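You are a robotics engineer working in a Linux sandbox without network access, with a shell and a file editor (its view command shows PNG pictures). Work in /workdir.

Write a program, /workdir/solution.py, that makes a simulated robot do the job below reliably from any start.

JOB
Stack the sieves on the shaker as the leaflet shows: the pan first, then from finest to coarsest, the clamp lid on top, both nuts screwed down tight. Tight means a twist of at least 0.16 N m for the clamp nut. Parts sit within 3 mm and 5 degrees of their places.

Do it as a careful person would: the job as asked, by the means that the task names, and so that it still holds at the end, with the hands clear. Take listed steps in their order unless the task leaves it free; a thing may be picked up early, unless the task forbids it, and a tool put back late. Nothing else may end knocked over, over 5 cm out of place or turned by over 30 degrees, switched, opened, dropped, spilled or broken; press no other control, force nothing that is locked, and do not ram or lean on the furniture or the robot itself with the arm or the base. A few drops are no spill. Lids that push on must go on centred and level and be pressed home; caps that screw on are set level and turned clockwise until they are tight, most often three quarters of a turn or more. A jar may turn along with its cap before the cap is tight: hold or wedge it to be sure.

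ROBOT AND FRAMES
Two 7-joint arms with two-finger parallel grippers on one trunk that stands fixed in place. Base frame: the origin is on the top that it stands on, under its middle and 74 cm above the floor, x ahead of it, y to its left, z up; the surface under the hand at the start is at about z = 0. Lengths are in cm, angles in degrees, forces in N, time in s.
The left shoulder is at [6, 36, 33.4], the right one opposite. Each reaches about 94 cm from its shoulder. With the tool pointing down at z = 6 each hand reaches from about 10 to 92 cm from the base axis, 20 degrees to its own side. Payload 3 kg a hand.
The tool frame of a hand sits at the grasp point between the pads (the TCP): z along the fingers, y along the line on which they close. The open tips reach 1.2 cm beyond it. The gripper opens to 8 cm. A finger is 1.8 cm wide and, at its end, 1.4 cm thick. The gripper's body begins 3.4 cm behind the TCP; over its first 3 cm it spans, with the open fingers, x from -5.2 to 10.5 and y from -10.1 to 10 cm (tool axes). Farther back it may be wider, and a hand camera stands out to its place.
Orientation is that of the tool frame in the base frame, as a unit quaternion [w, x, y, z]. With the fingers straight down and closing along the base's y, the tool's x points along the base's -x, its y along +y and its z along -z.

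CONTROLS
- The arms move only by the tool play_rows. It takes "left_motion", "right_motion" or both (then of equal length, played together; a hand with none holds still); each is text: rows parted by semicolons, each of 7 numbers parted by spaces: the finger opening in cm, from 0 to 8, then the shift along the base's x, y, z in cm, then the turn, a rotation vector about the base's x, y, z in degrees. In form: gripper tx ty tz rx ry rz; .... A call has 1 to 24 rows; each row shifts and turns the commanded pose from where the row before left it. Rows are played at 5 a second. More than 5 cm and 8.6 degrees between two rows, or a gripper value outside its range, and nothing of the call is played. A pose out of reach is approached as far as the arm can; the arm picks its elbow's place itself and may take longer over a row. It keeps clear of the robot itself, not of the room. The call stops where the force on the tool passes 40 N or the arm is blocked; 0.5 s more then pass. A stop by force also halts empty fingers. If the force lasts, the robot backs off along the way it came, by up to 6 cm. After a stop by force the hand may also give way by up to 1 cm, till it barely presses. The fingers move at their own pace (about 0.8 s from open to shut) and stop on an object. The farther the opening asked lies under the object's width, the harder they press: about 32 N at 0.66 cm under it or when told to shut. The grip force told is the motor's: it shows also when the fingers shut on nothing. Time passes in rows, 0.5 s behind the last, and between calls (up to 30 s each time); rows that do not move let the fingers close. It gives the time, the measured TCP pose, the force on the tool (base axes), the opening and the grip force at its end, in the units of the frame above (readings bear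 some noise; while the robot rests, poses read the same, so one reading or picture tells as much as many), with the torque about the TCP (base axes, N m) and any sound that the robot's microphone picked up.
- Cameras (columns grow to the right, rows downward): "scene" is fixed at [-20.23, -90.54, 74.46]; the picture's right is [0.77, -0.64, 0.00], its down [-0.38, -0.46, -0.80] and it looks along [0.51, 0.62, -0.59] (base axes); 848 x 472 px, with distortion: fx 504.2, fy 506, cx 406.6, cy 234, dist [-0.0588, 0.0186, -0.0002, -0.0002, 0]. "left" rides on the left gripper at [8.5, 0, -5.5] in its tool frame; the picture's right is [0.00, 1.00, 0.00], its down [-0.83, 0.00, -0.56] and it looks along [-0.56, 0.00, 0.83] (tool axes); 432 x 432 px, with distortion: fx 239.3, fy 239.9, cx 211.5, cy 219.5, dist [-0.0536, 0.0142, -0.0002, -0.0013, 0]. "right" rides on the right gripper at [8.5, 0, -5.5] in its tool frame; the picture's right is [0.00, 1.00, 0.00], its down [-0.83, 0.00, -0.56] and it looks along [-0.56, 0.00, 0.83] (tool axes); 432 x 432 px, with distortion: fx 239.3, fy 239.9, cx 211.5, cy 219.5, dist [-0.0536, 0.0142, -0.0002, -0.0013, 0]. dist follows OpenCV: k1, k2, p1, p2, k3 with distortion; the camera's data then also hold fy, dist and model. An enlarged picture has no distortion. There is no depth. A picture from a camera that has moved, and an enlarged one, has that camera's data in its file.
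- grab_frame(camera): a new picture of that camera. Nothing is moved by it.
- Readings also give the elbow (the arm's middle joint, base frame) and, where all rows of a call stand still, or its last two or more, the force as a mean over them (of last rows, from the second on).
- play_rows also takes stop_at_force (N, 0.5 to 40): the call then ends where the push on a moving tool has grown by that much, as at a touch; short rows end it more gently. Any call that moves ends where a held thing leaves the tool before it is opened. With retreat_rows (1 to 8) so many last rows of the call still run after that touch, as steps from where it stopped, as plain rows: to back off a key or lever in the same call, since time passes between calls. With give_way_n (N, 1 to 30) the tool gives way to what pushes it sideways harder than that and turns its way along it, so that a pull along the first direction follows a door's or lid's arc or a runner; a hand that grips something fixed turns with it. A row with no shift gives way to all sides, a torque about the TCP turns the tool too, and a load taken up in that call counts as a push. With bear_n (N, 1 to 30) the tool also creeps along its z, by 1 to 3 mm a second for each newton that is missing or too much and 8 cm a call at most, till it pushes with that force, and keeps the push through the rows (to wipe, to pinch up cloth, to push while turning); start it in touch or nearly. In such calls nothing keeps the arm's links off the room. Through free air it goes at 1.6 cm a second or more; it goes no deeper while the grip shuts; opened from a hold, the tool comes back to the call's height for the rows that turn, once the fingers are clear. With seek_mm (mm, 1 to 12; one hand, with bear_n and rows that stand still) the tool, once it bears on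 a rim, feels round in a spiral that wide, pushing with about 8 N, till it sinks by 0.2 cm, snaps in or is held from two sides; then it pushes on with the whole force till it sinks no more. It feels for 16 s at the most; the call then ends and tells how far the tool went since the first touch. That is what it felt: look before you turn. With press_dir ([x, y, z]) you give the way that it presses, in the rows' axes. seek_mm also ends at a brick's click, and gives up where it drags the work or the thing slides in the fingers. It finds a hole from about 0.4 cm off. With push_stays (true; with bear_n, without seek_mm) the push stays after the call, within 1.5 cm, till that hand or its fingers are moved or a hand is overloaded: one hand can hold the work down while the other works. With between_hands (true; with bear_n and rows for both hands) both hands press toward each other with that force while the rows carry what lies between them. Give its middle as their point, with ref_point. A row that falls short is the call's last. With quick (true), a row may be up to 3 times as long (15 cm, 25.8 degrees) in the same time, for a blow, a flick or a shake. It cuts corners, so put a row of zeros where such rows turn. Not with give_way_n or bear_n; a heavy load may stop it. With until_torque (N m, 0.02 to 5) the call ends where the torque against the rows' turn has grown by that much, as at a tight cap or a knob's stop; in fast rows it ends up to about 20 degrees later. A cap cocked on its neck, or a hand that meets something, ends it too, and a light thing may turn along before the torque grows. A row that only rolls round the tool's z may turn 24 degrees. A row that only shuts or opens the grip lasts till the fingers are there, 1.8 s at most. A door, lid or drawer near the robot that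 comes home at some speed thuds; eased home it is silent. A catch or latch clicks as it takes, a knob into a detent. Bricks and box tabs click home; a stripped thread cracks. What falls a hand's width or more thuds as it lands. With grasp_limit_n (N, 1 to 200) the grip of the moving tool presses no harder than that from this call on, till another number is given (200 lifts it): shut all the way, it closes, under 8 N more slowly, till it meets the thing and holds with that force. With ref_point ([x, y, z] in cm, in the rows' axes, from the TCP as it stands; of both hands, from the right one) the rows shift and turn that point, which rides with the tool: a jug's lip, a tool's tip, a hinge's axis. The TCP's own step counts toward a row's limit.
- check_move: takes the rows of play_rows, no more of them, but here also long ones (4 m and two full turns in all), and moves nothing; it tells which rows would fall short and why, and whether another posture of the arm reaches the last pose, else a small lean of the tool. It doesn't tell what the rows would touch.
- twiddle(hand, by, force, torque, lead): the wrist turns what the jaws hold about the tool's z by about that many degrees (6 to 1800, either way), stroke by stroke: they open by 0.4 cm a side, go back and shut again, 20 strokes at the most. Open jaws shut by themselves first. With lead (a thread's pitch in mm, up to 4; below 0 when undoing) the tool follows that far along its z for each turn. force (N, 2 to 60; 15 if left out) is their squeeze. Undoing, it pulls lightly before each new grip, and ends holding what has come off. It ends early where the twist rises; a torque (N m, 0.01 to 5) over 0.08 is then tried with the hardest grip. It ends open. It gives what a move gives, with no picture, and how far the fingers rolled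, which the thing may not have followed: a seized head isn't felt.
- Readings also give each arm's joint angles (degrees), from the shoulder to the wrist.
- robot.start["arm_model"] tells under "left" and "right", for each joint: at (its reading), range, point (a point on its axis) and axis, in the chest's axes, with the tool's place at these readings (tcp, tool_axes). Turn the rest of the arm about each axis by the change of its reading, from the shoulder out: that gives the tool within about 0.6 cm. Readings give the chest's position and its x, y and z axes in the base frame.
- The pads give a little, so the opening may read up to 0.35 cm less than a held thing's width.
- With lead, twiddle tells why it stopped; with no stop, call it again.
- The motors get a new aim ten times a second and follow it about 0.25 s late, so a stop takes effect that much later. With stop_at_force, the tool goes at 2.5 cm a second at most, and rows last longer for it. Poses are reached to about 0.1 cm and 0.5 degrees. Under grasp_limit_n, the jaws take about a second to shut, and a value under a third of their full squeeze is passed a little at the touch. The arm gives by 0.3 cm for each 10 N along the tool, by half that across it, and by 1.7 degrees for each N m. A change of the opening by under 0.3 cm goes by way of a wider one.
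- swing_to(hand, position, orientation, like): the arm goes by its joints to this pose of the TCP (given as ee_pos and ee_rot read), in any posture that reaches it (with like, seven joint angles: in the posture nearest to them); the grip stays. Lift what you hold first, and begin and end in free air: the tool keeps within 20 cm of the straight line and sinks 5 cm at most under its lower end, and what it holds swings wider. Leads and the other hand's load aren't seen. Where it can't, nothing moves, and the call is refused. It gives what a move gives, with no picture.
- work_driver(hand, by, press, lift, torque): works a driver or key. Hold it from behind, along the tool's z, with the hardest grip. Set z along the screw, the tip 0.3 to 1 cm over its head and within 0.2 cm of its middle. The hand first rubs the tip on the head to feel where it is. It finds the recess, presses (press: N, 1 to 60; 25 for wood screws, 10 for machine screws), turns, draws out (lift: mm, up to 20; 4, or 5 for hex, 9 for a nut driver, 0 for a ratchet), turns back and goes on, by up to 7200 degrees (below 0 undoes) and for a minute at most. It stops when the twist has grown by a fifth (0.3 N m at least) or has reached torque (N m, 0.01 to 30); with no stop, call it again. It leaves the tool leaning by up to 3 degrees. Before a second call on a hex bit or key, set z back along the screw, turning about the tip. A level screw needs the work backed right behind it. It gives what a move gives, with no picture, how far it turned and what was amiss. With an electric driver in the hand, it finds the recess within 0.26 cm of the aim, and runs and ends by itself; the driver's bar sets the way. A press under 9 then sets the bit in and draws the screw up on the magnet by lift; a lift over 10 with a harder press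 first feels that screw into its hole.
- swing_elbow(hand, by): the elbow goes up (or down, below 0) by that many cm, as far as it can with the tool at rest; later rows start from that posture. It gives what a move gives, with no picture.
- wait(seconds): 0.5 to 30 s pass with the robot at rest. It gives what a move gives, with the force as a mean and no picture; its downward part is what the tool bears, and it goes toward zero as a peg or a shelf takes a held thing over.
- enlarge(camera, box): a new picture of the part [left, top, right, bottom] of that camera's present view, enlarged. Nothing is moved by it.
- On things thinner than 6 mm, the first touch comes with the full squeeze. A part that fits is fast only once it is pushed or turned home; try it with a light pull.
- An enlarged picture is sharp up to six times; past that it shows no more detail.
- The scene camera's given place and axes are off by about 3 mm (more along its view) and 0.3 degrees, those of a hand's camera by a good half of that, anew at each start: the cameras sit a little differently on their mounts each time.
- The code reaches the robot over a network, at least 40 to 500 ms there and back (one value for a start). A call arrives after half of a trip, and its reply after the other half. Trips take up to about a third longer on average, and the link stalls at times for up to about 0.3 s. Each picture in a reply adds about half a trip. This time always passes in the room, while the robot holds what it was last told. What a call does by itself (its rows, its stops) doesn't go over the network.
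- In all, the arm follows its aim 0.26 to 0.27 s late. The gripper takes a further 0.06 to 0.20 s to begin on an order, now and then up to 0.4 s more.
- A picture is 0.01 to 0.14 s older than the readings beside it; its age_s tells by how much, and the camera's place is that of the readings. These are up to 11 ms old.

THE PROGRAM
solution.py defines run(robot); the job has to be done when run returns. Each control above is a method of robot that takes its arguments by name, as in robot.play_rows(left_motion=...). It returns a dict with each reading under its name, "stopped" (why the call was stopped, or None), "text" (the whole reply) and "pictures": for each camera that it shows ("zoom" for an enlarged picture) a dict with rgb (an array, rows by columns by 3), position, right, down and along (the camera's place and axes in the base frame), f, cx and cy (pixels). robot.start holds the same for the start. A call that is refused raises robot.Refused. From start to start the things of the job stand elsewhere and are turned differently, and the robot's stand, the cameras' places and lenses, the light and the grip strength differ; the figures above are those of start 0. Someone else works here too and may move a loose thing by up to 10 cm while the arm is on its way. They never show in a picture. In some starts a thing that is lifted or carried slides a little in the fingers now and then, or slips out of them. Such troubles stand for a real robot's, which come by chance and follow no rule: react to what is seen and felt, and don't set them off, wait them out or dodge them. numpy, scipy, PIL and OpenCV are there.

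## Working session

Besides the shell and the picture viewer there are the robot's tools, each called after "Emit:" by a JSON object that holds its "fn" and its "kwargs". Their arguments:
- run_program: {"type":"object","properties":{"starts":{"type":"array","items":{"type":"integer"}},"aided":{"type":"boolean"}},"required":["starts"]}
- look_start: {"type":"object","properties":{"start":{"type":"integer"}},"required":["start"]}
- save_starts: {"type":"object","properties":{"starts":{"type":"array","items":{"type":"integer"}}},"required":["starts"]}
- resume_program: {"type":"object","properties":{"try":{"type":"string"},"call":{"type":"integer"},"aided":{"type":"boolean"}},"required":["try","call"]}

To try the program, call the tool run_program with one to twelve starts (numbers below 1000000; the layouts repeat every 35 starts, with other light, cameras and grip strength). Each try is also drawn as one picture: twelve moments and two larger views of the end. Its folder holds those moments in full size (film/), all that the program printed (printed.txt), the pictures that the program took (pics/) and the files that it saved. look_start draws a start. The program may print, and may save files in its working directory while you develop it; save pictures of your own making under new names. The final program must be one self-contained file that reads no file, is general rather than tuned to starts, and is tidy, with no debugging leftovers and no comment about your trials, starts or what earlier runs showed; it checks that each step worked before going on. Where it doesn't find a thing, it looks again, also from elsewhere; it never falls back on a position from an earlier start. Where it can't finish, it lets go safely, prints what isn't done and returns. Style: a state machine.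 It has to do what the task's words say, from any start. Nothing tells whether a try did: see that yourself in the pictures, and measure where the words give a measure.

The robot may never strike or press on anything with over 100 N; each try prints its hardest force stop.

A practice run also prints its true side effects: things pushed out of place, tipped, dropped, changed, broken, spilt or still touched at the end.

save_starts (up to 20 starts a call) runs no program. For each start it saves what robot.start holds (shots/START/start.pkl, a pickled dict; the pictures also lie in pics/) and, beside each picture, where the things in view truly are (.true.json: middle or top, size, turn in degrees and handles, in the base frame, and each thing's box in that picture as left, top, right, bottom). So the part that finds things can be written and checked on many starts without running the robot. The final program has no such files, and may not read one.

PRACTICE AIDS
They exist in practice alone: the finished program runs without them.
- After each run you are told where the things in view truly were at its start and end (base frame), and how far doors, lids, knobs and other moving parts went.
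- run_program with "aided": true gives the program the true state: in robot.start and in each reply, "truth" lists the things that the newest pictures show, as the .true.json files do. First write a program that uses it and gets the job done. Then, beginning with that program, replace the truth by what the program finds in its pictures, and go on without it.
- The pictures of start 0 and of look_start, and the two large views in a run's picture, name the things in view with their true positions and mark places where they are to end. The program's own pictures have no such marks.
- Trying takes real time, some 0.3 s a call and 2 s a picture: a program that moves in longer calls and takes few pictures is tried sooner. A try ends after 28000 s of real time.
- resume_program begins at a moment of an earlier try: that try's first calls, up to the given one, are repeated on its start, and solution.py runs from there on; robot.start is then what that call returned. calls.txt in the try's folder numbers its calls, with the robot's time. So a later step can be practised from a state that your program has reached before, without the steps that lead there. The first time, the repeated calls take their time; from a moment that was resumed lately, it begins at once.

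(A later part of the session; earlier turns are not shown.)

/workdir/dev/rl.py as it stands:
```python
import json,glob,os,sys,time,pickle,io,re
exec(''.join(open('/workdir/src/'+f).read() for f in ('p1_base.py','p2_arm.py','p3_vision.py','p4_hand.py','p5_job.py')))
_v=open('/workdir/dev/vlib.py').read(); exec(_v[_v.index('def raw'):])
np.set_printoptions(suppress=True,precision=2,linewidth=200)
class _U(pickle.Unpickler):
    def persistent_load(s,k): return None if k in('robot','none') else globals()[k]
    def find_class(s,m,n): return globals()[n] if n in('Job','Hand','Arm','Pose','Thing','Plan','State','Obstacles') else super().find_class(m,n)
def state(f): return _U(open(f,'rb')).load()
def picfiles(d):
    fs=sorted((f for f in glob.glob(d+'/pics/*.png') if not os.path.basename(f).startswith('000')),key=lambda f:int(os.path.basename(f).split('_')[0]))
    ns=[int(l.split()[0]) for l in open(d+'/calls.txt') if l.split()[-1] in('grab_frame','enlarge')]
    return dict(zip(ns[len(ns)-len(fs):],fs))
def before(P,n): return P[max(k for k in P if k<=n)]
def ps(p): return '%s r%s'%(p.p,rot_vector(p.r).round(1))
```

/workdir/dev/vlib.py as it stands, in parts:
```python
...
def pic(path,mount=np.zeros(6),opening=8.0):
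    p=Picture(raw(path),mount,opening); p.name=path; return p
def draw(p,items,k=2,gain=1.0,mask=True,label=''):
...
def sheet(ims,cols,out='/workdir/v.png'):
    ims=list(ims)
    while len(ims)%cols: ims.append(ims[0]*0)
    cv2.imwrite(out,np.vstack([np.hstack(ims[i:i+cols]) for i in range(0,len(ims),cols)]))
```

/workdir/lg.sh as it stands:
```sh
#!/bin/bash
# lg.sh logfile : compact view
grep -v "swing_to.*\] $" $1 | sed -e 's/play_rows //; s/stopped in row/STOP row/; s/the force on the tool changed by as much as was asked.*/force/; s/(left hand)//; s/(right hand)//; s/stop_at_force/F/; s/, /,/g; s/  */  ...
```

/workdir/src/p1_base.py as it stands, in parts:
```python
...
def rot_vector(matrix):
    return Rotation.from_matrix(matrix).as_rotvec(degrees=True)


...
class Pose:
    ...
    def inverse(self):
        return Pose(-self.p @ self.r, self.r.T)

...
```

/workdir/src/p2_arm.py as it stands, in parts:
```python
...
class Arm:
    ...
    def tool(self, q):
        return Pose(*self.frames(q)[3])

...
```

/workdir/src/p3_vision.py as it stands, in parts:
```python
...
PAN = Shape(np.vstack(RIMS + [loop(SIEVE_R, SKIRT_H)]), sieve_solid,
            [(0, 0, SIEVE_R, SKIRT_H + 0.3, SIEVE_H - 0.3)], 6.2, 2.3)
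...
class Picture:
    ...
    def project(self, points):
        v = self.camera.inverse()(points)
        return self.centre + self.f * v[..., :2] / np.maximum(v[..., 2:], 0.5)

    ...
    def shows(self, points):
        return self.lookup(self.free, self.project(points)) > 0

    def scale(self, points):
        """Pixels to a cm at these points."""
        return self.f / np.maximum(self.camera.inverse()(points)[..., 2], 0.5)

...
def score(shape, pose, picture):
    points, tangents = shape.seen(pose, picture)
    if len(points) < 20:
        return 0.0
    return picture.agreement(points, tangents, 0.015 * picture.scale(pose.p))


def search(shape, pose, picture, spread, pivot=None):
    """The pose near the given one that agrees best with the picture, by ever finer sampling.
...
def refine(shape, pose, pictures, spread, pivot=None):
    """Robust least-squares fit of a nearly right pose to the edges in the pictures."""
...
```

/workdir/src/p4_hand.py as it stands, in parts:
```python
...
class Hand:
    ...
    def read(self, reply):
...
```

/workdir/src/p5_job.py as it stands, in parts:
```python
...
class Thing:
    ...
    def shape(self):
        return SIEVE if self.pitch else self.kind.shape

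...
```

Emit:
{"fn": "run_program", "kwargs": {"starts": [14,15,16,17,20,21,22,24,25,26,27,28]}}

```text
start 14: the program ran to its end; ended at 1161 s after 652 calls; force stops 0; side effects: none; picture: runs/029_start14/film.png
truly, at the start (base frame, cm): sieve pan middle [12.8, 0.2, 1.9], turned -158.0 degrees; finest sieve middle [49.2, 33.9, 1.9], turned 72.0 degrees; fine sieve middle [48.2, -12.5, 1.9], turned -20.0 degrees; coarsest sieve middle [21.4, -22.4, 1.9], turned -175.0 degrees; clamp lid middle [42.3, 50.9, 2.1], turned 5.0 degrees; clamp nut middle [47.4, 9.4, 1.0], turned -179.0 degrees; clamp nut middle [43.0, -37.4, 1.0], turned -110.0 degrees; leaflet middle [66.9, 15.0, 13.3], turned -90.0 degrees
truly, at the end (base frame, cm): sieve pan middle [35.0, 14.9, 7.2], turned -121.0 degrees; finest sieve middle [35.1, 14.9, 10.2], turned 20.0 degrees; fine sieve middle [35.0, 14.9, 13.2], turned -162.0 degrees; coarse sieve middle [35.1, 14.9, 16.2], turned 113.0 degrees; coarsest sieve middle [35.1, 14.9, 19.2], turned 120.0 degrees; clamp lid middle [35.1, 14.9, 22.4], turned -90.0 degrees; clamp nut middle [34.8, 23.7, 23.4], turned -152.0 degrees; clamp nut middle [34.9, 6.0, 23.4], turned -116.0 degrees
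GRASP: the left hand did not get through: the held thing left the tool
GRASP: the nut is not where it was
The stack is built and clamped.

start 15: the program ran to its end; ended at 1066 s after 550 calls; force stops 0; side effects: none; picture: runs/029_start15/film.png
truly, at the start (base frame, cm): sieve pan middle [15.6, 2.1, 1.9], turned -44.0 degrees; finest sieve middle [17.1, 48.9, 1.9], turned 157.0 degrees; fine sieve middle [46.5, -11.6, 1.9], turned 11.0 degrees; coarse sieve middle [25.0, 32.9, 1.9], turned 14.0 degrees; coarsest sieve middle [27.8, -15.0, 1.9], turned -38.0 degrees; clamp lid middle [44.6, 39.4, 2.1], turned -102.0 degrees; clamp nut middle [33.9, -26.9, 1.0], turned 135.0 degrees; clamp nut middle [43.7, -40.6, 1.0], turned 143.0 degrees; leaflet middle [67.3, 12.0, 13.3], turned -89.0 degrees
truly, at the end (base frame, cm): sieve pan middle [35.0, 9.9, 7.2], turned 6.0 degrees; finest sieve middle [34.9, 10.0, 10.2], turned 104.0 degrees; fine sieve middle [35.0, 10.0, 13.2], turned -104.0 degrees; coarse sieve middle [34.9, 9.9, 16.2], turned -44.0 degrees; coarsest sieve middle [35.0, 10.0, 19.2], turned -68.0 degrees; clamp lid middle [35.0, 9.9, 22.4], turned 90.0 degrees; clamp nut middle [35.1, 1.0, 23.4], turned -63.0 degrees; clamp nut middle [35.1, 18.6, 23.4], turned -69.0 degrees
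INSPECT: the meshes could not be told apart
The stack is built and clamped.

start 16: the program ran to its end; ended at 1104 s after 547 calls; force stops 0; side effects: none; picture: runs/029_start16/film.png
truly, at the start (base frame, cm): sieve pan middle [14.5, 2.1, 1.9], turned -161.0 degrees; finest sieve middle [19.9, 54.2, 1.9], turned 149.0 degrees; fine sieve middle [43.4, -8.8, 1.9], turned -92.0 degrees; coarse sieve middle [19.6, 22.5, 1.9], turned 67.0 degrees; coarsest sieve middle [23.2, -30.2, 1.9], turned -22.0 degrees; clamp lid middle [38.6, 46.2, 2.1], turned 72.0 degrees; clamp nut middle [23.4, -11.5, 1.0], turned 72.0 degrees; clamp nut middle [45.4, -20.8, 1.0], turned 166.0 degrees; leaflet middle [66.6, 15.9, 13.3], turned -90.0 degrees
truly, at the end (base frame, cm): sieve pan middle [35.0, 15.0, 7.2], turned -140.0 degrees; finest sieve middle [35.0, 15.0, 10.2], turned -10.0 degrees; fine sieve middle [35.0, 15.1, 13.2], turned 47.0 degrees; coarse sieve middle [35.0, 15.1, 16.2], turned 152.0 degrees; coarsest sieve middle [35.1, 15.0, 19.2], turned 108.0 degrees; clamp lid middle [35.1, 15.0, 22.4], turned -90.0 degrees; clamp nut middle [35.2, 23.8, 23.4], turned 8.0 degrees; clamp nut middle [35.1, 6.4, 23.4], turned 64.0 degrees
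GRASP: the lid is not where it was
The stack is built and clamped.

start 17: the program ran to its end; ended at 1357 s after 747 calls; force stops 1, the hardest at 40 N; side effects: none; picture: runs/029_start17/film.png
truly, at the start (base frame, cm): sieve pan middle [26.7, -13.4, 1.9], turned 93.0 degrees; finest sieve middle [33.3, 46.2, 1.9], turned -171.0 degrees; fine sieve middle [40.3, -19.0, 1.9], turned -95.0 degrees; coarse sieve middle [16.3, 20.5, 1.9], turned -59.0 degrees; coarsest sieve middle [33.2, -35.4, 1.9], turned 62.0 degrees; clamp lid middle [53.6, 40.8, 2.1], turned 2.0 degrees; clamp nut middle [51.5, -18.1, 1.0], turned -27.0 degrees; clamp nut middle [55.2, -32.2, 1.0], turned -63.0 degrees; leaflet middle [67.1, 2.7, 13.3], turned -92.0 degrees
truly, at the end (base frame, cm): sieve pan middle [35.0, 4.9, 7.2], turned 106.0 degrees; finest sieve middle [35.1, 5.0, 10.2], turned 69.0 degrees; fine sieve middle [35.0, 5.0, 13.2], turned 136.0 degrees; coarse sieve middle [35.0, 5.0, 16.2], turned -177.0 degrees; coarsest sieve middle [35.0, 4.9, 19.2], turned 72.0 degrees; clamp lid middle [35.0, 4.9, 22.4], turned -90.0 degrees; clamp nut middle [35.1, 13.9, 23.4], turned 44.0 degrees; clamp nut middle [35.2, -3.8, 23.4], turned 11.0 degrees
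GRASP: the sieve with wires 2.9 mm apart is not where it was
GRASP: the right hand did not get through: the held thing left the tool
INSPECT: the meshes could not be told apart
GRASP: the right hand did not get through: the held thing left the tool
GRASP: the right hand did not get through: the held thing left the tool
The stack is built and clamped.

start 20: the program ran to its end; ended at 1131 s after 513 calls; force stops 0; side effects: none; picture: runs/029_start20/film.png
truly, at the start (base frame, cm): sieve pan middle [19.4, -5.3, 1.9], turned -151.0 degrees; fine sieve middle [45.7, -19.6, 1.9], turned 129.0 degrees; coarse sieve middle [16.3, 17.2, 1.9], turned 169.0 degrees; coarsest sieve middle [20.3, -21.4, 1.9], turned -75.0 degrees; clamp lid middle [46.9, 41.9, 2.1], turned 118.0 degrees; clamp nut middle [48.2, 7.1, 1.0], turned -7.0 degrees; clamp nut middle [52.2, -37.0, 1.0], turned 68.0 degrees; leaflet middle [66.9, 5.0, 13.3], turned -90.0 degrees
truly, at the end (base frame, cm): sieve pan middle [35.0, 5.0, 7.2], turned 100.0 degrees; finest sieve middle [35.0, 5.0, 10.2], turned -4.0 degrees; fine sieve middle [35.0, 5.0, 13.2], turned 149.0 degrees; coarse sieve middle [35.0, 5.0, 16.2], turned 69.0 degrees; coarsest sieve middle [35.0, 5.0, 19.2], turned 71.0 degrees; clamp lid middle [35.1, 4.9, 22.4], turned 90.0 degrees; clamp nut middle [34.8, 13.9, 23.4], turned 152.0 degrees; clamp nut middle [35.1, -3.7, 23.4], turned 44.0 degrees
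The stack is built and clamped.

start 21: the program ran to its end; ended at 1036 s after 460 calls; force stops 0; side effects: none; picture: runs/029_start21/film.png
truly, at the start (base frame, cm): sieve pan middle [25.2, -4.2, 1.9], turned 143.0 degrees; finest sieve middle [18.2, 52.6, 1.9], turned 111.0 degrees; fine sieve middle [40.0, -12.0, 1.9], turned -88.0 degrees; coarse sieve middle [30.2, 37.3, 1.9], turned -98.0 degrees; clamp lid middle [47.6, 47.8, 2.1], turned 83.0 degrees; clamp nut middle [48.6, 1.5, 1.0], turned -58.0 degrees; clamp nut middle [39.5, -32.4, 1.0], turned 121.0 degrees; leaflet middle [67.5, 15.1, 13.3], turned -90.0 degrees
truly, at the end (base frame, cm): sieve pan middle [35.0, 14.9, 7.2], turned -166.0 degrees; finest sieve middle [35.0, 15.0, 10.2], turned 114.0 degrees; fine sieve middle [35.1, 15.0, 13.2], turned 127.0 degrees; coarse sieve middle [35.1, 15.0, 16.2], turned -84.0 degrees; coarsest sieve middle [35.1, 15.0, 19.2], turned 116.0 degrees; clamp lid middle [35.0, 14.9, 22.4], turned -90.0 degrees; clamp nut middle [35.2, 23.8, 23.4], turned 14.0 degrees; clamp nut middle [35.1, 6.1, 23.4], turned -44.0 degrees
The stack is built and clamped.

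start 22: the program ran to its end; ended at 1110 s after 583 calls; force stops 0; side effects: none; picture: runs/029_start22/film.png
truly, at the start (base frame, cm): sieve pan middle [24.1, -12.5, 1.9], turned -145.0 degrees; finest sieve middle [35.4, 50.4, 1.9], turned -3.0 degrees; fine sieve middle [47.1, -24.3, 1.9], turned -120.0 degrees; coarse sieve middle [20.5, 19.0, 1.9], turned -77.0 degrees; coarsest sieve middle [31.2, -30.9, 1.9], turned -88.0 degrees; clamp lid middle [38.3, 31.8, 2.1], turned -89.0 degrees; clamp nut middle [40.4, -38.1, 1.0], turned 93.0 degrees; leaflet middle [62.8, 8.2, 13.3], turned -91.0 degrees
truly, at the end (base frame, cm): sieve pan middle [34.9, 5.0, 7.2], turned 122.0 degrees; finest sieve middle [34.9, 5.1, 10.2], turned -41.0 degrees; fine sieve middle [35.0, 5.0, 13.2], turned -40.0 degrees; coarse sieve middle [35.0, 4.9, 16.2], turned 31.0 degrees; coarsest sieve middle [35.0, 4.9, 19.2], turned 46.0 degrees; clamp lid middle [35.0, 4.9, 22.4], turned 90.0 degrees; clamp nut middle [34.8, -3.7, 23.4], turned 152.0 degrees; clamp nut middle [34.8, 13.8, 23.4], turned -172.0 degrees
GRASP: the pan is not where it was
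The stack is built and clamped.

start 24: the program ran to its end; ended at 1052 s after 506 calls; force stops 0; side effects: none; picture: runs/029_start24/film.png
truly, at the start (base frame, cm): sieve pan middle [21.3, -4.6, 1.9], turned 146.0 degrees; finest sieve middle [23.9, 41.5, 1.9], turned -136.0 degrees; fine sieve middle [44.4, -19.0, 1.9], turned -34.0 degrees; coarse sieve middle [20.4, 22.8, 1.9], turned 19.0 degrees; coarsest sieve middle [20.7, -26.1, 1.9], turned -69.0 degrees; clamp lid middle [42.6, 38.1, 2.1], turned -92.0 degrees; clamp nut middle [57.4, -45.2, 1.0], turned 46.0 degrees; clamp nut middle [32.3, -29.9, 1.0], turned -73.0 degrees; leaflet middle [66.3, 4.3, 13.3], turned -91.0 degrees
truly, at the end (base frame, cm): sieve pan middle [35.1, 4.9, 7.2], turned 49.0 degrees; finest sieve middle [35.0, 5.0, 10.2], turned -131.0 degrees; fine sieve middle [35.0, 5.1, 13.2], turned -148.0 degrees; coarse sieve middle [35.0, 5.0, 16.2], turned -95.0 degrees; coarsest sieve middle [35.1, 4.9, 19.2], turned 20.0 degrees; clamp lid middle [35.0, 4.9, 22.4], turned 90.0 degrees; clamp nut middle [34.9, 13.7, 23.4], turned -136.0 degrees; clamp nut middle [35.0, -3.6, 23.4], turned 100.0 degrees
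The stack is built and clamped.

start 25: the program ran to its end; ended at 1769 s after 958 calls; force stops 0; side effects: none; picture: runs/029_start25/film.png
truly, at the start (base frame, cm): sieve pan middle [14.7, -20.4, 1.9], turned 5.0 degrees; finest sieve middle [18.5, 49.8, 1.9], turned -61.0 degrees; fine sieve middle [35.7, -19.2, 1.9], turned -95.0 degrees; coarse sieve middle [23.0, 28.2, 1.9], turned 152.0 degrees; coarsest sieve middle [28.2, -34.6, 1.9], turned 173.0 degrees; clamp lid middle [41.3, 45.0, 2.1], turned 104.0 degrees; clamp nut middle [50.6, -24.0, 1.0], turned -144.0 degrees; clamp nut middle [7.1, -4.7, 1.0], turned -177.0 degrees; leaflet middle [60.0, 2.3, 13.3], turned -92.0 degrees
truly, at the end (base frame, cm): sieve pan middle [29.9, 5.0, 7.2], turned -76.0 degrees; finest sieve middle [29.9, 5.0, 10.2], turned 140.0 degrees; fine sieve middle [29.9, 5.1, 13.2], turned 62.0 degrees; coarse sieve middle [30.0, 5.0, 16.2], turned 69.0 degrees; coarsest sieve middle [30.0, 5.0, 19.2], turned 133.0 degrees; clamp lid middle [29.9, 4.9, 22.4], turned 90.0 degrees; clamp nut middle [30.2, 13.9, 23.4], turned 28.0 degrees; clamp nut middle [7.1, -4.7, 1.0], turned -177.0 degrees
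CARRY: the left hand did not get through: it fell short
GRASP: the lid is not where it was
CHOOSE: neither arm can take the nut to its place
SURVEY: not found: nut
CHOOSE: neither arm can take the nut to its place
CHOOSE: neither arm can take the nut to its place
GRASP: the nut is not where it was
CHOOSE: neither arm can take the nut to its place
SURVEY: not found: nut
GRASP: the nut is not where it was
CHOOSE: neither arm can take the nut to its place
Not done: the second nut

start 26: the program ran to its end; ended at 217 s after 182 calls; force stops 0; side effects: none; picture: runs/029_start26/film.png
truly, at the start (base frame, cm): sieve pan middle [19.6, -7.4, 1.9], turned -9.0 degrees; finest sieve middle [28.2, 41.6, 1.9], turned -81.0 degrees; fine sieve middle [48.4, -15.0, 1.9], turned -102.0 degrees; coarse sieve middle [19.9, 24.4, 1.9], turned -90.0 degrees; coarsest sieve middle [25.6, -28.2, 1.9], turned -179.0 degrees; clamp lid middle [47.7, 25.7, 2.1], turned 103.0 degrees; clamp nut middle [29.0, -43.8, 1.0], turned 113.0 degrees; clamp nut middle [38.3, -34.2, 1.0], turned -125.0 degrees; leaflet middle [67.2, 6.1, 13.3], turned -90.0 degrees
truly, at the end (base frame, cm): sieve pan middle [35.0, 5.0, 7.2], turned -104.0 degrees; finest sieve middle [28.2, 41.6, 1.9], turned -81.0 degrees; fine sieve middle [48.4, -15.0, 1.9], turned -102.0 degrees; coarse sieve middle [19.9, 24.4, 1.9], turned -90.0 degrees; coarsest sieve middle [25.6, -28.2, 1.9], turned -179.0 degrees; clamp lid middle [47.7, 25.7, 2.1], turned 103.0 degrees; clamp nut middle [29.0, -43.8, 1.0], turned 113.0 degrees; clamp nut middle [38.3, -34.2, 1.0], turned -125.0 degrees
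SEAT: the pan does not lie in the fingers as it should
RECOVER: there is no room to put the pan down
RECOVER: there is no room to put the pan down
RECOVER: there is no room to put the pan down
RECOVER: there is no room to put the pan down
RECOVER: there is no room to put the pan down
RECOVER: there is no room to put the pan down
RECOVER: there is no room to put the pan down
RECOVER: there is no room to put the pan down
RECOVER: there is no room to put the pan down
RECOVER: there is no room to put the pan down
Not done: the pan, the finest sieve, the second sieve, the third sieve, the coarsest sieve, the lid, the first nut, the second nut

start 27: the program ran to its end; ended at 1075 s after 510 calls; force stops 0; side effects: none; picture: runs/029_start27/film.png
truly, at the start (base frame, cm): sieve pan middle [27.0, -18.2, 1.9], turned -141.0 degrees; finest sieve middle [28.2, 47.6, 1.9], turned 72.0 degrees; fine sieve middle [47.2, -15.6, 1.9], turned 176.0 degrees; coarse sieve middle [20.0, 1.8, 1.9], turned -58.0 degrees; coarsest sieve middle [27.2, -34.7, 1.9], turned 68.0 degrees; clamp lid middle [27.2, 26.7, 2.1], turned -170.0 degrees; clamp nut middle [32.9, -48.3, 1.0], turned 68.0 degrees; clamp nut middle [59.1, -33.3, 1.0], turned 117.0 degrees
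truly, at the end (base frame, cm): sieve pan middle [35.0, 5.0, 7.2], turned -116.0 degrees; finest sieve middle [35.0, 5.0, 10.2], turned -79.0 degrees; fine sieve middle [35.0, 5.0, 13.2], turned -179.0 degrees; coarse sieve middle [35.0, 5.0, 16.2], turned 24.0 degrees; coarsest sieve middle [34.9, 5.0, 19.2], turned 116.0 degrees; clamp lid middle [35.0, 5.1, 22.4], turned -90.0 degrees; clamp nut middle [35.0, 13.6, 23.4], turned -100.0 degrees; clamp nut middle [35.0, -3.6, 23.4], turned 95.0 degrees
GRASP: the nut is not where it was
The stack is built and clamped.

start 28: the program ran to its end; ended at 2497 s after 1327 calls; force stops 0; side effects: none; picture: runs/029_start28/film.png
truly, at the start (base frame, cm): sieve pan middle [18.4, -12.5, 1.9], turned 58.0 degrees; finest sieve middle [16.8, 49.1, 1.9], turned -88.0 degrees; fine sieve middle [37.4, -14.7, 1.9], turned -94.0 degrees; coarse sieve middle [26.8, 29.8, 1.9], turned 83.0 degrees; coarsest sieve middle [25.7, -41.7, 1.9], turned -175.0 degrees; clamp lid middle [43.1, 38.3, 2.1], turned 91.0 degrees; clamp nut middle [34.1, -29.1, 1.0], turned 136.0 degrees; clamp nut middle [43.4, 3.7, 1.0], turned 98.0 degrees; leaflet middle [59.4, 5.0, 13.3], turned -91.0 degrees
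truly, at the end (base frame, cm): sieve pan middle [30.1, 9.9, 7.2], turned 92.0 degrees; finest sieve middle [30.0, 9.9, 10.2], turned -143.0 degrees; fine sieve middle [30.0, 9.9, 13.2], turned 61.0 degrees; coarse sieve middle [30.0, 10.0, 16.2], turned 12.0 degrees; coarsest sieve middle [30.0, 10.0, 19.2], turned -61.0 degrees; clamp lid middle [30.0, 9.9, 22.4], turned 90.0 degrees; clamp nut middle [33.3, -32.1, 1.7], turned 152.0 degrees; clamp nut middle [30.1, 19.0, 23.4], turned 70.0 degrees
GRASP: the right hand did not get through: the held thing left the tool
GRASP: the left hand did not get through: the held thing left the tool
SURVEY: not found: nut
SURVEY: not found: nut
SURVEY: not found: nut
SURVEY: not found: nut
SURVEY: not found: nut
SURVEY: not found: nut
SURVEY: not found: nut
SURVEY: not found: nut
Not done: the second nut
```

```bash
cd /workdir && ./lg.sh runs/029_start26/log.txt 240 | sed -n '/^CHOOSE/,$p' | head -90
```

```text
CHOOSE begins after call 121
 plan pan left grip [0. 5.12 2.9 ] pick [19.63 -7.45 0. ] r[ 0. 0. 15.] [ 72. 14. 0. 136. -0. 29. 88.] place [35.06 5. 5.37] r[ 0. 0. -79.9] [ 55. -24. -2. 148. -1. 55. -26.] 2.6s
APPROACH begins after call 121
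 fit aim PAN [19.51 -7.42 0.18] moved [-0.11 0.03 0.18] tilt 0.0 q 0.86
 #126 132s l {'F': 8} p[20.88,-12.37,6.39] F[0.4,-0.4,-0.3] T[-0.04,-0.02,-0.01] w2.95 q[71,22,2,135,-2,22,89]   err [ 0.01 -0.08 0.03] [ 0.17 -0.02 0.1 ]
 pick [19.6 -7.34 0. ] r[ 0. 0. 15.]
GRASP begins after call 126
 fit aim PAN [19.55 -7.4 0.2 ] moved [-0.04 -0.06 0.2 ] tilt 0.0 q 0.76
 #129 136s l {'F': 5} p[20.96,-12.25,2.87] F[-0.3,-0.6,0.0] T[0.0,0.02,0.01] w2.95 q[71,28,1,134,-2,18,89]   err [ 0.01 -0.04 -0.01] [ 0.14 -0.02 0.17]
 #130 138s l p[20.96,-12.24,2.87] F[0.4,0.0,-0.4] T[-0.01,-0.04,-0.02] w0.46 q[71,28,1,134,-2,18,89] 
 fit feel_grip PAN [19.62 -7.38 0.21] moved [-0.04 -0.11 0.2 ] tilt 0.1 q 0.82
 grip [0.06 5.05 2.7 ] [0.2 0.14 0.11] w 0.46 score 0
 #133 142s l p[20.97,-12.18,11.87] F[-0.4,0.0,-1.7] T[-0.05,-0.02,0.0] w0.46 q[71,14,2,137,-1,29,89]   err [-0. 0.01 -0. ] [ 0.05 -0.01 0.17]
 fit feel_grip PAN [19.65 -7.34 9.19] moved [ 0. -0. -0.01] tilt 0.2 q 0.82
 grip [0.06 5.05 2.71] [0.2 0.15 0.11] w 0.46 score 0
 pick [19.69 -7.25 0. ] r[ 0. 0. 15.]
CARRY begins after call 135
 fit feel_grip PAN [35.01 5.06 27.07] moved [-0. -0.01 -0.01] tilt 0.5 q 0.89
 grip [0.05 5.04 2.72] [0.3 0.1 0.12] w 0.46 score 0
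SEAT begins after call 139
 #140 149s l p[29.98,4.11,29.64] F[0.3,0.9,-1.4] T[0.01,0.08,-0.01] w0.46 q[55,-24,-2,149,-1,55,-26]   err [-0.02 0.07 0.07] [0.14 0.16 0.03]
 #141 158s l {'F': 8} p[30.0,3.92,10.32] F[0.3,0.2,-1.5] T[0.0,0.01,0.01] w0.46 q[53,4,0,156,-1,19,-26]   err [-0. -0.12 -0.01] [-0.14 -0.35 0.12]
 fit feel_grip PAN [35.03 4.86 7.69] moved [-0.01 0.01 -0. ] tilt 0.3 q 0.82
 grip [0.06 5.04 2.72] [0.31 0.18 0.1 ] w 0.46 score 0
 #144 160s l p[30.03,4.04,9.16] F[-0.3,-0.3,-1.3] T[0.0,0.02,-0.02] w0.46 q[53,6,0,156,-1,17,-26]   err [-0.02 -0. 0.03] [-0.08 -0.04 0.03]
 #145 162s l {'F': 5} p[30.08,4.06,8.87] F[-0.5,0.6,-0.9] T[0.0,0.04,0.01] w0.46 q[53,7,0,156,-1,16,-26] ["STOP row 3 : force  err [0.03 0.02 0.59] [-0.08 -0.04 0.03]
 fit feel_grip PAN [35.14 5.02 6.18] moved [-0. -0. -0.] tilt 0.1 q 0.77
 grip [0.06 5.04 2.73] [0.36 0.18 0.11] w 0.46 score 0
 #148 164s l p[29.99,4.08,9.11] F[-1.1,-0.1,-1.2] T[-0.01,0.09,-0.02] w0.46 q[53,6,0,156,-1,18,-26]   err [-0. 0.04 -0.05] [ 0.41 0.14 -0.09]
 #149 164s l p[29.99,4.1,9.08] F[1.5,-0.3,-1.5] T[-0.04,0.04,-0.02] w0.46 q[53,6,0,156,0,17,-26]   err [-0. 0.05 -0.06] [-0.24 0.04 0.04]
 #150 165s l p[30.02,3.97,9.17] F[-0.6,-0.8,-1.9] T[-0.04,0.06,0.01] w0.46 q[53,6,0,156,0,17,-26]   err [ 0.03 -0.09 0.04] [-0.05 0.06 0. ]
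 #151 166s l p[29.98,4.05,9.12] F[0.1,0.7,-1.8] T[-0.02,0.06,0.0] w0.46 q[53,6,0,156,-1,17,-26]   err [-0.02 0.04 -0.04] [-0.02 -0.26 -0.09]
 #152 168s l {'F': 5} p[29.94,4.06,8.37] F[-0.2,1.2,-1.4] T[0.02,0.07,0.01] w0.46 q[53,8,0,156,-1,16,-26]   err [-0.05 0.02 0.06] [ 0.02 -0.14 0. ]
 fit feel_grip PAN [34.58 5.88 6.01] moved [-0.4 0.84 0.3 ] tilt 4.8 q 0.69
 grip [0.95 4.8 2.42] [-0.11 4.89 -0.1 ] w 0.46 score 0
 #155 170s l p[30.23,3.56,8.84] F[-6.8,6.7,-2.0] T[0.2,0.25,0.29] w0.52 q[50,7,4,157,8,13,-33]   err [-0.19 0.25 -0.1 ] [0.97 0.73 0.62]
 #156 171s l p[30.31,3.36,8.9] F[-5.5,7.1,-1.6] T[0.14,0.23,0.31] w0.58 q[49,7,5,157,9,12,-35]   err [-0.04 -0.05 -0. ] [-0.27 -0.07 -0.26]
 #157 172s l p[30.34,3.37,8.92] F[-8.7,5.9,-1.3] T[0.15,0.24,0.32] w0.58 q[49,7,5,157,9,12,-35]   err [-0.04 0.04 -0.01] [-0.01 0.2 -0.1 ]
 #158 172s l p[30.34,3.37,8.93] F[-7.9,5.7,-0.9] T[0.12,0.25,0.34] w0.58 q[49,7,5,157,9,12,-35]   err [-0.05 0.03 -0. ] [ 0.02 0.17 -0.06]
 #159 173s l p[30.39,3.26,8.95] F[-8.5,5.4,-0.8] T[0.16,0.3,0.3] w0.59 q[49,7,5,157,9,11,-34]   err [-0. -0.08 0.01] [-0.26 -0.31 0.53]
 #160 174s l p[30.41,3.29,8.99] F[-7.5,4.8,-1.2] T[0.12,0.3,0.39] w0.59 q[49,7,5,157,9,11,-35]   err [-0. -0. 0.04] [-0.09 0.11 -0.2 ]
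 #161 175s l {'F': 5} p[30.31,3.34,8.76] F[-3.9,2.9,-0.9] T[0.05,0.03,0.29] w0.58 q[49,8,5,157,8,11,-34] ["STOP row 3 : force  err [-0.11 0.03 0.67] [-0.08 -0.18 0.48]
 fit feel_grip PAN [35.08 5.1 6.13] moved [ 0.11 0.16 -0.17] tilt 4.8 q 0.79
 !! seat Trouble('the pan does not lie in the fingers as it should')
RECOVER begins after call 163
 #165 187s l {'F': 15} p[30.45,3.32,30.81] F[-0.2,-0.8,-1.5] T[-0.01,0.1,0.01] w0.49 q[48,-25,5,150,6,51,-32]   err [ 0.14 -0.02 -0.06] [-0.24 0.03 -0.58]
 !! recover Trouble('there is no room to put the pan down')
RECOVER begins after call 165
 #167 189s l {'F': 15} p[30.43,3.29,30.9] F[-0.2,0.3,-1.3] T[0.0,0.05,-0.02] w0.49 q[48,-25,5,149,6,51,-32]   err [-0.01 -0.01 0.03] [0. 0. 0.]
 !! recover Trouble('there is no room to put the pan down')
RECOVER begins after call 167
 !! recover Trouble('there is no room to put the pan down')
RECOVER begins after call 168
 !! recover Trouble('there is no room to put the pan down')
RECOVER begins after call 169
 !! recover Trouble('there is no room to put the pan down')
RECOVER begins after call 170
 !! recover Trouble('there is no room to put the pan down')
RECOVER begins after call 171
 !! recover Trouble('there is no room to put the pan down')
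RECOVER begins after call 172
 !! recover Trouble('there is no room to put the pan down')
RECOVER begins after call 173
 !! recover Trouble('there is no room to put the pan down')
RECOVER begins after call 174
 !! recover Trouble('there is no room to put the pan down')
ABANDON begins after call 175
 #176 207s l {'F': 4} p[30.43,3.19,9.67] F[0.0,-0.5,-1.1] T[-0.01,0.04,0.02] w0.49 q[47,6,7,157,8,12,-34] ["STOP row 12 : force  err [ 0. -0.1 9.7] [-0.01 0.16 -0.01]
 #177 208s l p[30.43,3.2,9.66] F[0.7,-0.1,-0.5] T[0.01,0.01,-0.01] w2.98 q[47,6,7,157,8,12,-34] 
 #178 210s l {'F': 6} p[30.38,3.29,12.57] F[-0.6,0.0,0.7] T[0.03,0.0,0.02] w2.98 q[47,0,7,158,8,17,-34]   err [-0.05 0.09 -0.09] [0. 0. 0.]
 #179 211s l p[30.37,3.2,18.63] F[0.3,-0.2,-0.9] T[-0.02,-0.03,-0.03] w2.98 q[46,-11,7,157,8,29,-33]   err [-0.01 -0.09 0.06] [0. 0. 0.]
PARK begins after call 179
```

```bash
cd /workdir && sed -n '/def raw/,$p' dev/vlib.py; cat > /tmp/t.py <<'E'
exec(open('/workdir/dev/rl.py').read())
d='runs/029_start26'; P=picfiles(d)
ims=[cv2.imread(P[k]) for k in P if 143<=k<=165]
print([k for k in P if 143<=k<=165])
cv2.imwrite('v.png',np.hstack(ims))
E
python /tmp/t.py
```

```text
def raw(path):
    if path.endswith('.png'): path=path[:-4]
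    d=json.load(open(path+'.json')); d['rgb']=cv2.imread(path+'.png')[:,:,::-1].copy(); return d
def pic(path,mount=np.zeros(6),opening=8.0):
    p=Picture(raw(path),mount,opening); p.name=path; return p
def draw(p,items,k=2,gain=1.0,mask=True,label=''):
    im=np.clip(((p.image**2-4)/255).clip(0,1)**(1/gain)*255,0,255).astype(np.uint8)[:,:,::-1].copy()
    im=cv2.resize(im,None,fx=k,fy=k,interpolation=cv2.INTER_CUBIC)
    if mask:
        cs,_=cv2.findContours(cv2.resize(p.free,None,fx=k,fy=k,interpolation=cv2.INTER_NEAREST),cv2.RETR_LIST,cv2.CHAIN_APPROX_SIMPLE); cv2.drawContours(im,cs,-1,(255,0,255),1)
    for shape,pose in items:
        pts,_=shape.seen(pose,p)
        for u in p.project(pts): cv2.circle(im,tuple(np.rint(((u+.5)*k-.5)*16).astype(int).tolist()),16,(0,255,0),-1,cv2.LINE_AA,4)
    cv2.putText(im,label,(3,14),0,.5,(0,255,255),1)
    return im
def sheet(ims,cols,out='/workdir/v.png'):
    ims=list(ims)
    while len(ims)%cols: ims.append(ims[0]*0)
    cv2.imwrite(out,np.vstack([np.hstack(ims[i:i+cols]) for i in range(0,len(ims),cols)]))
[143, 147, 154, 163]
```

View /workdir/v.png

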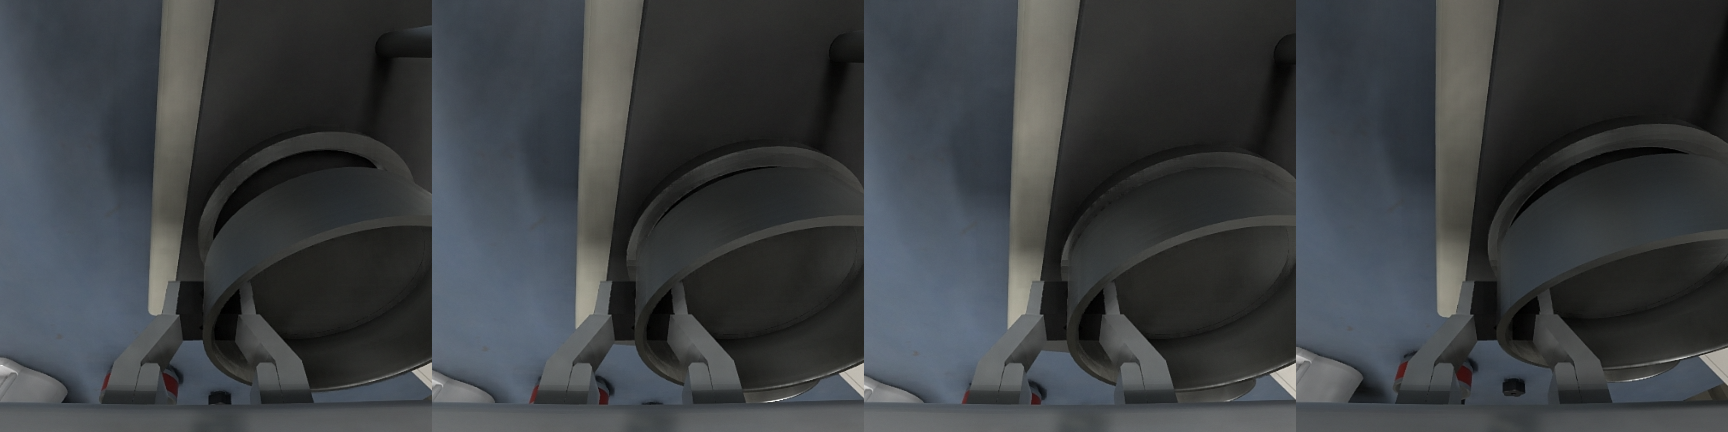

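```bash
cd /workdir && cat > /tmp/t.py <<'E'
exec(open('/workdir/dev/rl.py').read())
d='runs/029_start26'; P=picfiles(d)
job,_,_=state(d+'/st_0139_seat.pkl'); h=job.hand
g=job.grip; ims=[]
for k in (147,154,163):
    p=pic(P[k],h.mount,0.46)
    guess=p.tool*g
    a=refine(PAN,guess,[p],(0.3,0.1,0.5,1,5,1),p.tool)
    b=refine(PAN,search(PAN,guess,p,(0.5,0.1,0.8,0,6,0),p.tool),[p],(0.3,0.1,0.5,1,5,1),p.tool)
    for n,x in (('guess',guess),('a',a),('b',b)):
        gg=p.tool.inverse()*x
        print(k,n,gg.p,rot_vector(gg.r@g.r.T),x.p,'%.2f'%score(PAN,x,p))
    if k>150:
      for x in (a,b): ims.append(draw(p,[(PAN,x)],k=2,gain=1.5,mask=False)[200:820,340:])
sheet(ims,2)
E
python /tmp/t.py
```

```text
147 guess [0.05 5.04 2.72] [-0. -0.  0.] [35.15  5.01  6.19] 0.75
147 a [0.06 5.04 2.72] [ 0.05  0.08 -0.  ] [35.14  5.02  6.18] 0.77
147 b [0.06 5.04 2.72] [ 0.01  0.09 -0.02] [35.14  5.02  6.18] 0.77
154 guess [0.05 5.04 2.72] [ 0.  0. -0.] [34.98  5.03  5.72] 0.66
154 a [0.05 5.05 2.72] [ 0.01 -0.05 -0.  ] [34.98  5.04  5.72] 0.66
154 b [0.85 4.88 3.18] [ 0.24  8.48 -0.06] [34.69  5.79  5.25] 0.44
163 guess [0.05 5.04 2.72] [0. 0. 0.] [35.38  4.08  6.08] 0.05
163 a [0.16 4.97 3.07] [0.25 4.15 0.06] [35.29  4.14  5.72] 0.24
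163 b [0.64 5.1  3.32] [-0.21  1.77  0.02] [35.34  4.61  5.43] 0.49
```

```bash
cd /workdir && ./lg.sh runs/029_start28/log.txt 200 | grep -n "!! grasp" -B12 -A6 | cut -c1-250
```

```text
186- #285 374s r {'F': 8} p[27.93,-37.32,6.32] F[-0.4,0.0,0.5] T[0.0,-0.01,0.02] w3.02 q[-44,14,57,164,125,-15,-84]   err [-0.25 0.02 -0.08] [-0.17 -0. -0.19]
187- pick [ 25.67 -41.71 0. ] r[ 0. 0. -30.]
188-GRASP begins after call 285
189- fit aim SIEVE [ 25.61 -41.65 0.13] moved [-0.06 0.06 0.13] tilt 0.0 q 0.79
190- #288 377s r p[28.25,-37.49,6.43] F[-0.3,-0.5,-0.1] T[-0.03,0.0,0.02] w3.02 q[-45,15,57,163,126,-15,-85]   err [ 0.04 -0.09 0.05] [-0.1 -0.14 -0.11]
191- #289 380s r {'F': 5} p[28.36,-37.28,2.73] F[0.3,-0.3,-0.2] T[-0.03,0.0,-0.02] w3.02 q[6,16,9,163,120,-3,-75]   err [ 0.15 0.12 -0.15] [0.07 0.05 0.22]
192- #290 381s r p[28.28,-37.41,2.96] F[-0.2,-0.8,-0.4] T[0.01,0.02,-0.05] w3.02 q[5,15,11,163,119,-3,-74]   err [ 0.07 -0.01 0.08] [-0.04 0.08 0.22]
193- #291 382s r p[28.22,-37.42,2.85] F[-0.3,0.4,0.1] T[-0.02,-0.01,-0.02] w3.02 q[6,16,10,163,120,-3,-75]   err [-0.02 -0.01 -0.06] [-0.03 0.05 0.02]
194- #292 384s r p[28.24,-37.45,2.87] F[0.7,0.0,0.9] T[0.02,-0.05,0.01] w0.3 q[6,16,10,163,120,-3,-74] 
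195- fit feel_grip SIEVE [ 25.58 -41.66 0.07] moved [-0.11 0.06 0.08] tilt 0.4 q 0.77
196- grip [ 0.2 -5.09 2.82] [-0.23 0.24 0.27] w 0.3 score 0
197- #295 388s r p[28.06,-37.49,9.86] F[0.1,0.2,-0.2] T[0.0,-0.02,0.01] w0.0 q[-73,13,82,161,141,-22,-105] ['STOP row 10 : the held thing left the tool; the commanded pose is now the measured one']  err [
198: !! grasp Trouble('the right hand did not get through: the held thing left the tool')
199- pick [ 25.68 -41.77 0. ] r[ 0. 0. -30.]
200-RECOVER begins after call 295
201- #297 391s r p[28.08,-37.48,9.86] F[-0.1,0.1,-0.1] T[-0.01,-0.02,-0.02] w3.01 q[-73,13,82,161,141,-22,-105] 
202- #298 393s r {'F': 15} p[28.05,-37.47,12.97] F[-0.3,0.0,0.8] T[-0.02,-0.03,0.05] w3.01 q[-97,14,104,160,148,-27,-113]   err [-0.03 0.01 -0.01] [0. 0. 0.]
203-SURVEY begins after call 298
204- fit identify PAN [43.29 37.1 0.3 ] moved [ 0.13 -0.05 0.3 ] tilt 0.2 q 0.52
--
378-APPROACH begins after call 496
379- fit aim NUT [ 34.23 -29.25 -0.08] moved [-0.07 -0.05 -0.08] tilt 0.0 q 0.65
380- #506 844s l {'F': 8} p[34.33,-29.1,5.41] F[-0.5,0.6,-0.4] T[-0.06,-0.05,-0.01] w5.49 q[60,50,8,86,-8,45,-189]   err [ 0.08 0.12 -0. ] [-0.15 0.04 -0.32]
381- pick [ 34.23 -29.3 0. ] r[ 0. 0. -80.1]
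382-GRASP begins after call 506
383- fit aim NUT [ 34.2 -29.2 -0.04] moved [-0.03 0.1 -0.04] tilt 0.0 q 0.65
384- #510 848s l {'F': 5} p[34.14,-29.35,1.8] F[-0.2,0.0,0.3] T[-0.02,0.01,0.0] w5.49 q[60,54,8,84,-9,43,-188]   err [-0.11 -0.18 -0.05] [-0. 0.16 -0.13]
385- #511 849s l p[34.25,-29.22,1.82] F[-0.3,0.1,-0.2] T[-0.06,-0.03,-0.03] w5.49 q[62,54,6,84,-7,43,-189]   err [-0. -0.05 -0.03] [ 0.09 0.09 -0.13]
386- #512 851s l p[34.31,-29.24,1.89] F[0.1,1.2,-0.2] T[-0.02,0.0,0.01] w3.71 q[62,54,6,84,-7,43,-189] 
387- fit feel_grip NUT [ 34.24 -29.12 -0.02] moved [0.06 0.1 0.01] tilt 0.9 q 0.72
388- grip [-0.08 0.04 1.94] [0.16 0.03 0.44] w 3.71 score 0
389- #515 855s l p[34.21,-29.12,8.74] F[0.3,-0.4,0.8] T[0.01,-0.01,-0.02] w0.0 q[60,46,8,87,-8,48,-189] ['STOP row 9 : the held thing left the tool; the commanded pose is now the measured one']  err [-0.0
390: !! grasp Trouble('the left hand did not get through: the held thing left the tool')
391- pick [ 34.21 -29.23 0. ] r[ 0. 0. -79.7]
392-RECOVER begins after call 515
393- #517 858s l p[34.2,-29.07,8.66] F[0.4,-0.5,0.2] T[-0.01,0.0,0.02] w5.55 q[60,46,8,87,-8,48,-189] 
394- #518 860s l {'F': 15} p[34.17,-29.05,13.01] F[-0.7,0.5,-0.2] T[0.0,-0.04,-0.01] w5.55 q[59,42,9,87,-8,52,-189]   err [-0.03 0.02 0.03] [0. 0. 0.]
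395-SURVEY begins after call 518
396- #519 862s l p[34.2,-29.04,13.04] F[0.3,-0.6,0.2] T[0.0,-0.02,0.02] w8.0 q[59,42,9,87,-8,52,-189] 
```

```bash
cd /workdir && cat > /tmp/t.py <<'E'
exec(open('/workdir/dev/rl.py').read())
d='runs/029_start28'; P=picfiles(d)
c=np.array([33.3,-32.1,1.7]); out=[]
for k in P:
    if k<515 or k>800: continue
    p=pic(P[k]); 
    if not p.shows(c[None])[0]: continue
    s=p.scale(c); u=p.project(c); r=int(3*s)
    if min(u)<r or max(u)>p.image.shape[0]-r: continue
    im=cv2.imread(P[k]) if 0 else np.clip(((p.image**2-4)/255).clip(0,1)**(1/1.8)*255,0,255).astype(np.uint8)[:,:,::-1]
    crop=cv2.resize(im[int(u[1])-r:int(u[1])+r,int(u[0])-r:int(u[0])+r],(240,240),interpolation=cv2.INTER_CUBIC)
    cv2.putText(crop,'%d s%.0f'%(k,s),(3,14),0,.5,(0,255,255),1); out.append((s,crop))
out.sort(key=lambda x:-x[0]); print(len(out))
sheet([c for _,c in out[:8]],4)
E
python /tmp/t.py; tail -5 runs/029_start28/calls.txt; ls runs/029_start28/
```

```text
29
1323 2489.0 s wait
1324 2489.1 s grab_frame
1325 2493.5 s wait
1326 2495.0 s swing_to
1327 2496.6 s swing_to
calls.txt
film
film.png
log.txt
pics
printed.txt
solution.py
st_0000_survey.pkl
st_0028_calibrate.pkl
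st_0096_inspect.pkl
st_0120_approach.pkl
st_0120_choose.pkl
st_0126_grasp.pkl
st_0135_carry.pkl
st_0139_seat.pkl
st_0150_release.pkl
st_0153_check.pkl
st_0156_approach.pkl
st_0156_choose.pkl
st_0162_grasp.pkl
st_0174_carry.pkl
st_0181_seat.pkl
st_0192_release.pkl
st_0195_check.pkl
st_0198_approach.pkl
st_0198_choose.pkl
st_0202_grasp.pkl
st_0211_carry.pkl
st_0216_seat.pkl
st_0227_release.pkl
st_0230_check.pkl
st_0233_approach.pkl
st_0233_choose.pkl
st_0239_grasp.pkl
st_0250_carry.pkl
st_0258_seat.pkl
st_0269_release.pkl
st_0272_check.pkl
st_0275_approach.pkl
st_0275_choose.pkl
st_0285_grasp.pkl
st_0295_recover.pkl
st_0298_survey.pkl
st_0325_calibrate.pkl
st_0325_inspect.pkl
st_0329_approach.pkl
st_0329_choose.pkl
st_0335_grasp.pkl
st_0347_carry.pkl
st_0356_seat.pkl
st_0374_release.pkl
st_0377_check.pkl
st_0380_approach.pkl
st_0380_choose.pkl
st_0389_grasp.pkl
st_0400_carry.pkl
st_0405_seat.pkl
st_0419_release.pkl
st_0422_check.pkl
st_0425_approach.pkl
st_0425_choose.pkl
st_0434_grasp.pkl
st_0444_carry.pkl
st_0447_set_down.pkl
st_0452_approach.pkl
st_0452_choose.pkl
st_0457_grasp.pkl
st_0469_carry.pkl
st_0473_start_nut.pkl
st_0479_screw.pkl
st_0490_release.pkl
st_0493_check.pkl
st_0496_approach.pkl
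st_0496_choose.pkl
st_0506_grasp.pkl
st_0515_recover.pkl
st_0518_survey.pkl
st_0608_recover.pkl
st_0609_survey.pkl
st_0715_recover.pkl
st_0716_survey.pkl
st_0816_recover.pkl
st_0817_survey.pkl
st_0915_recover.pkl
st_0916_survey.pkl
st_1018_recover.pkl
st_1019_survey.pkl
st_1119_recover.pkl
st_1120_survey.pkl
st_1220_recover.pkl
st_1221_survey.pkl
st_1324_recover.pkl
st_1325_park.pkl
```

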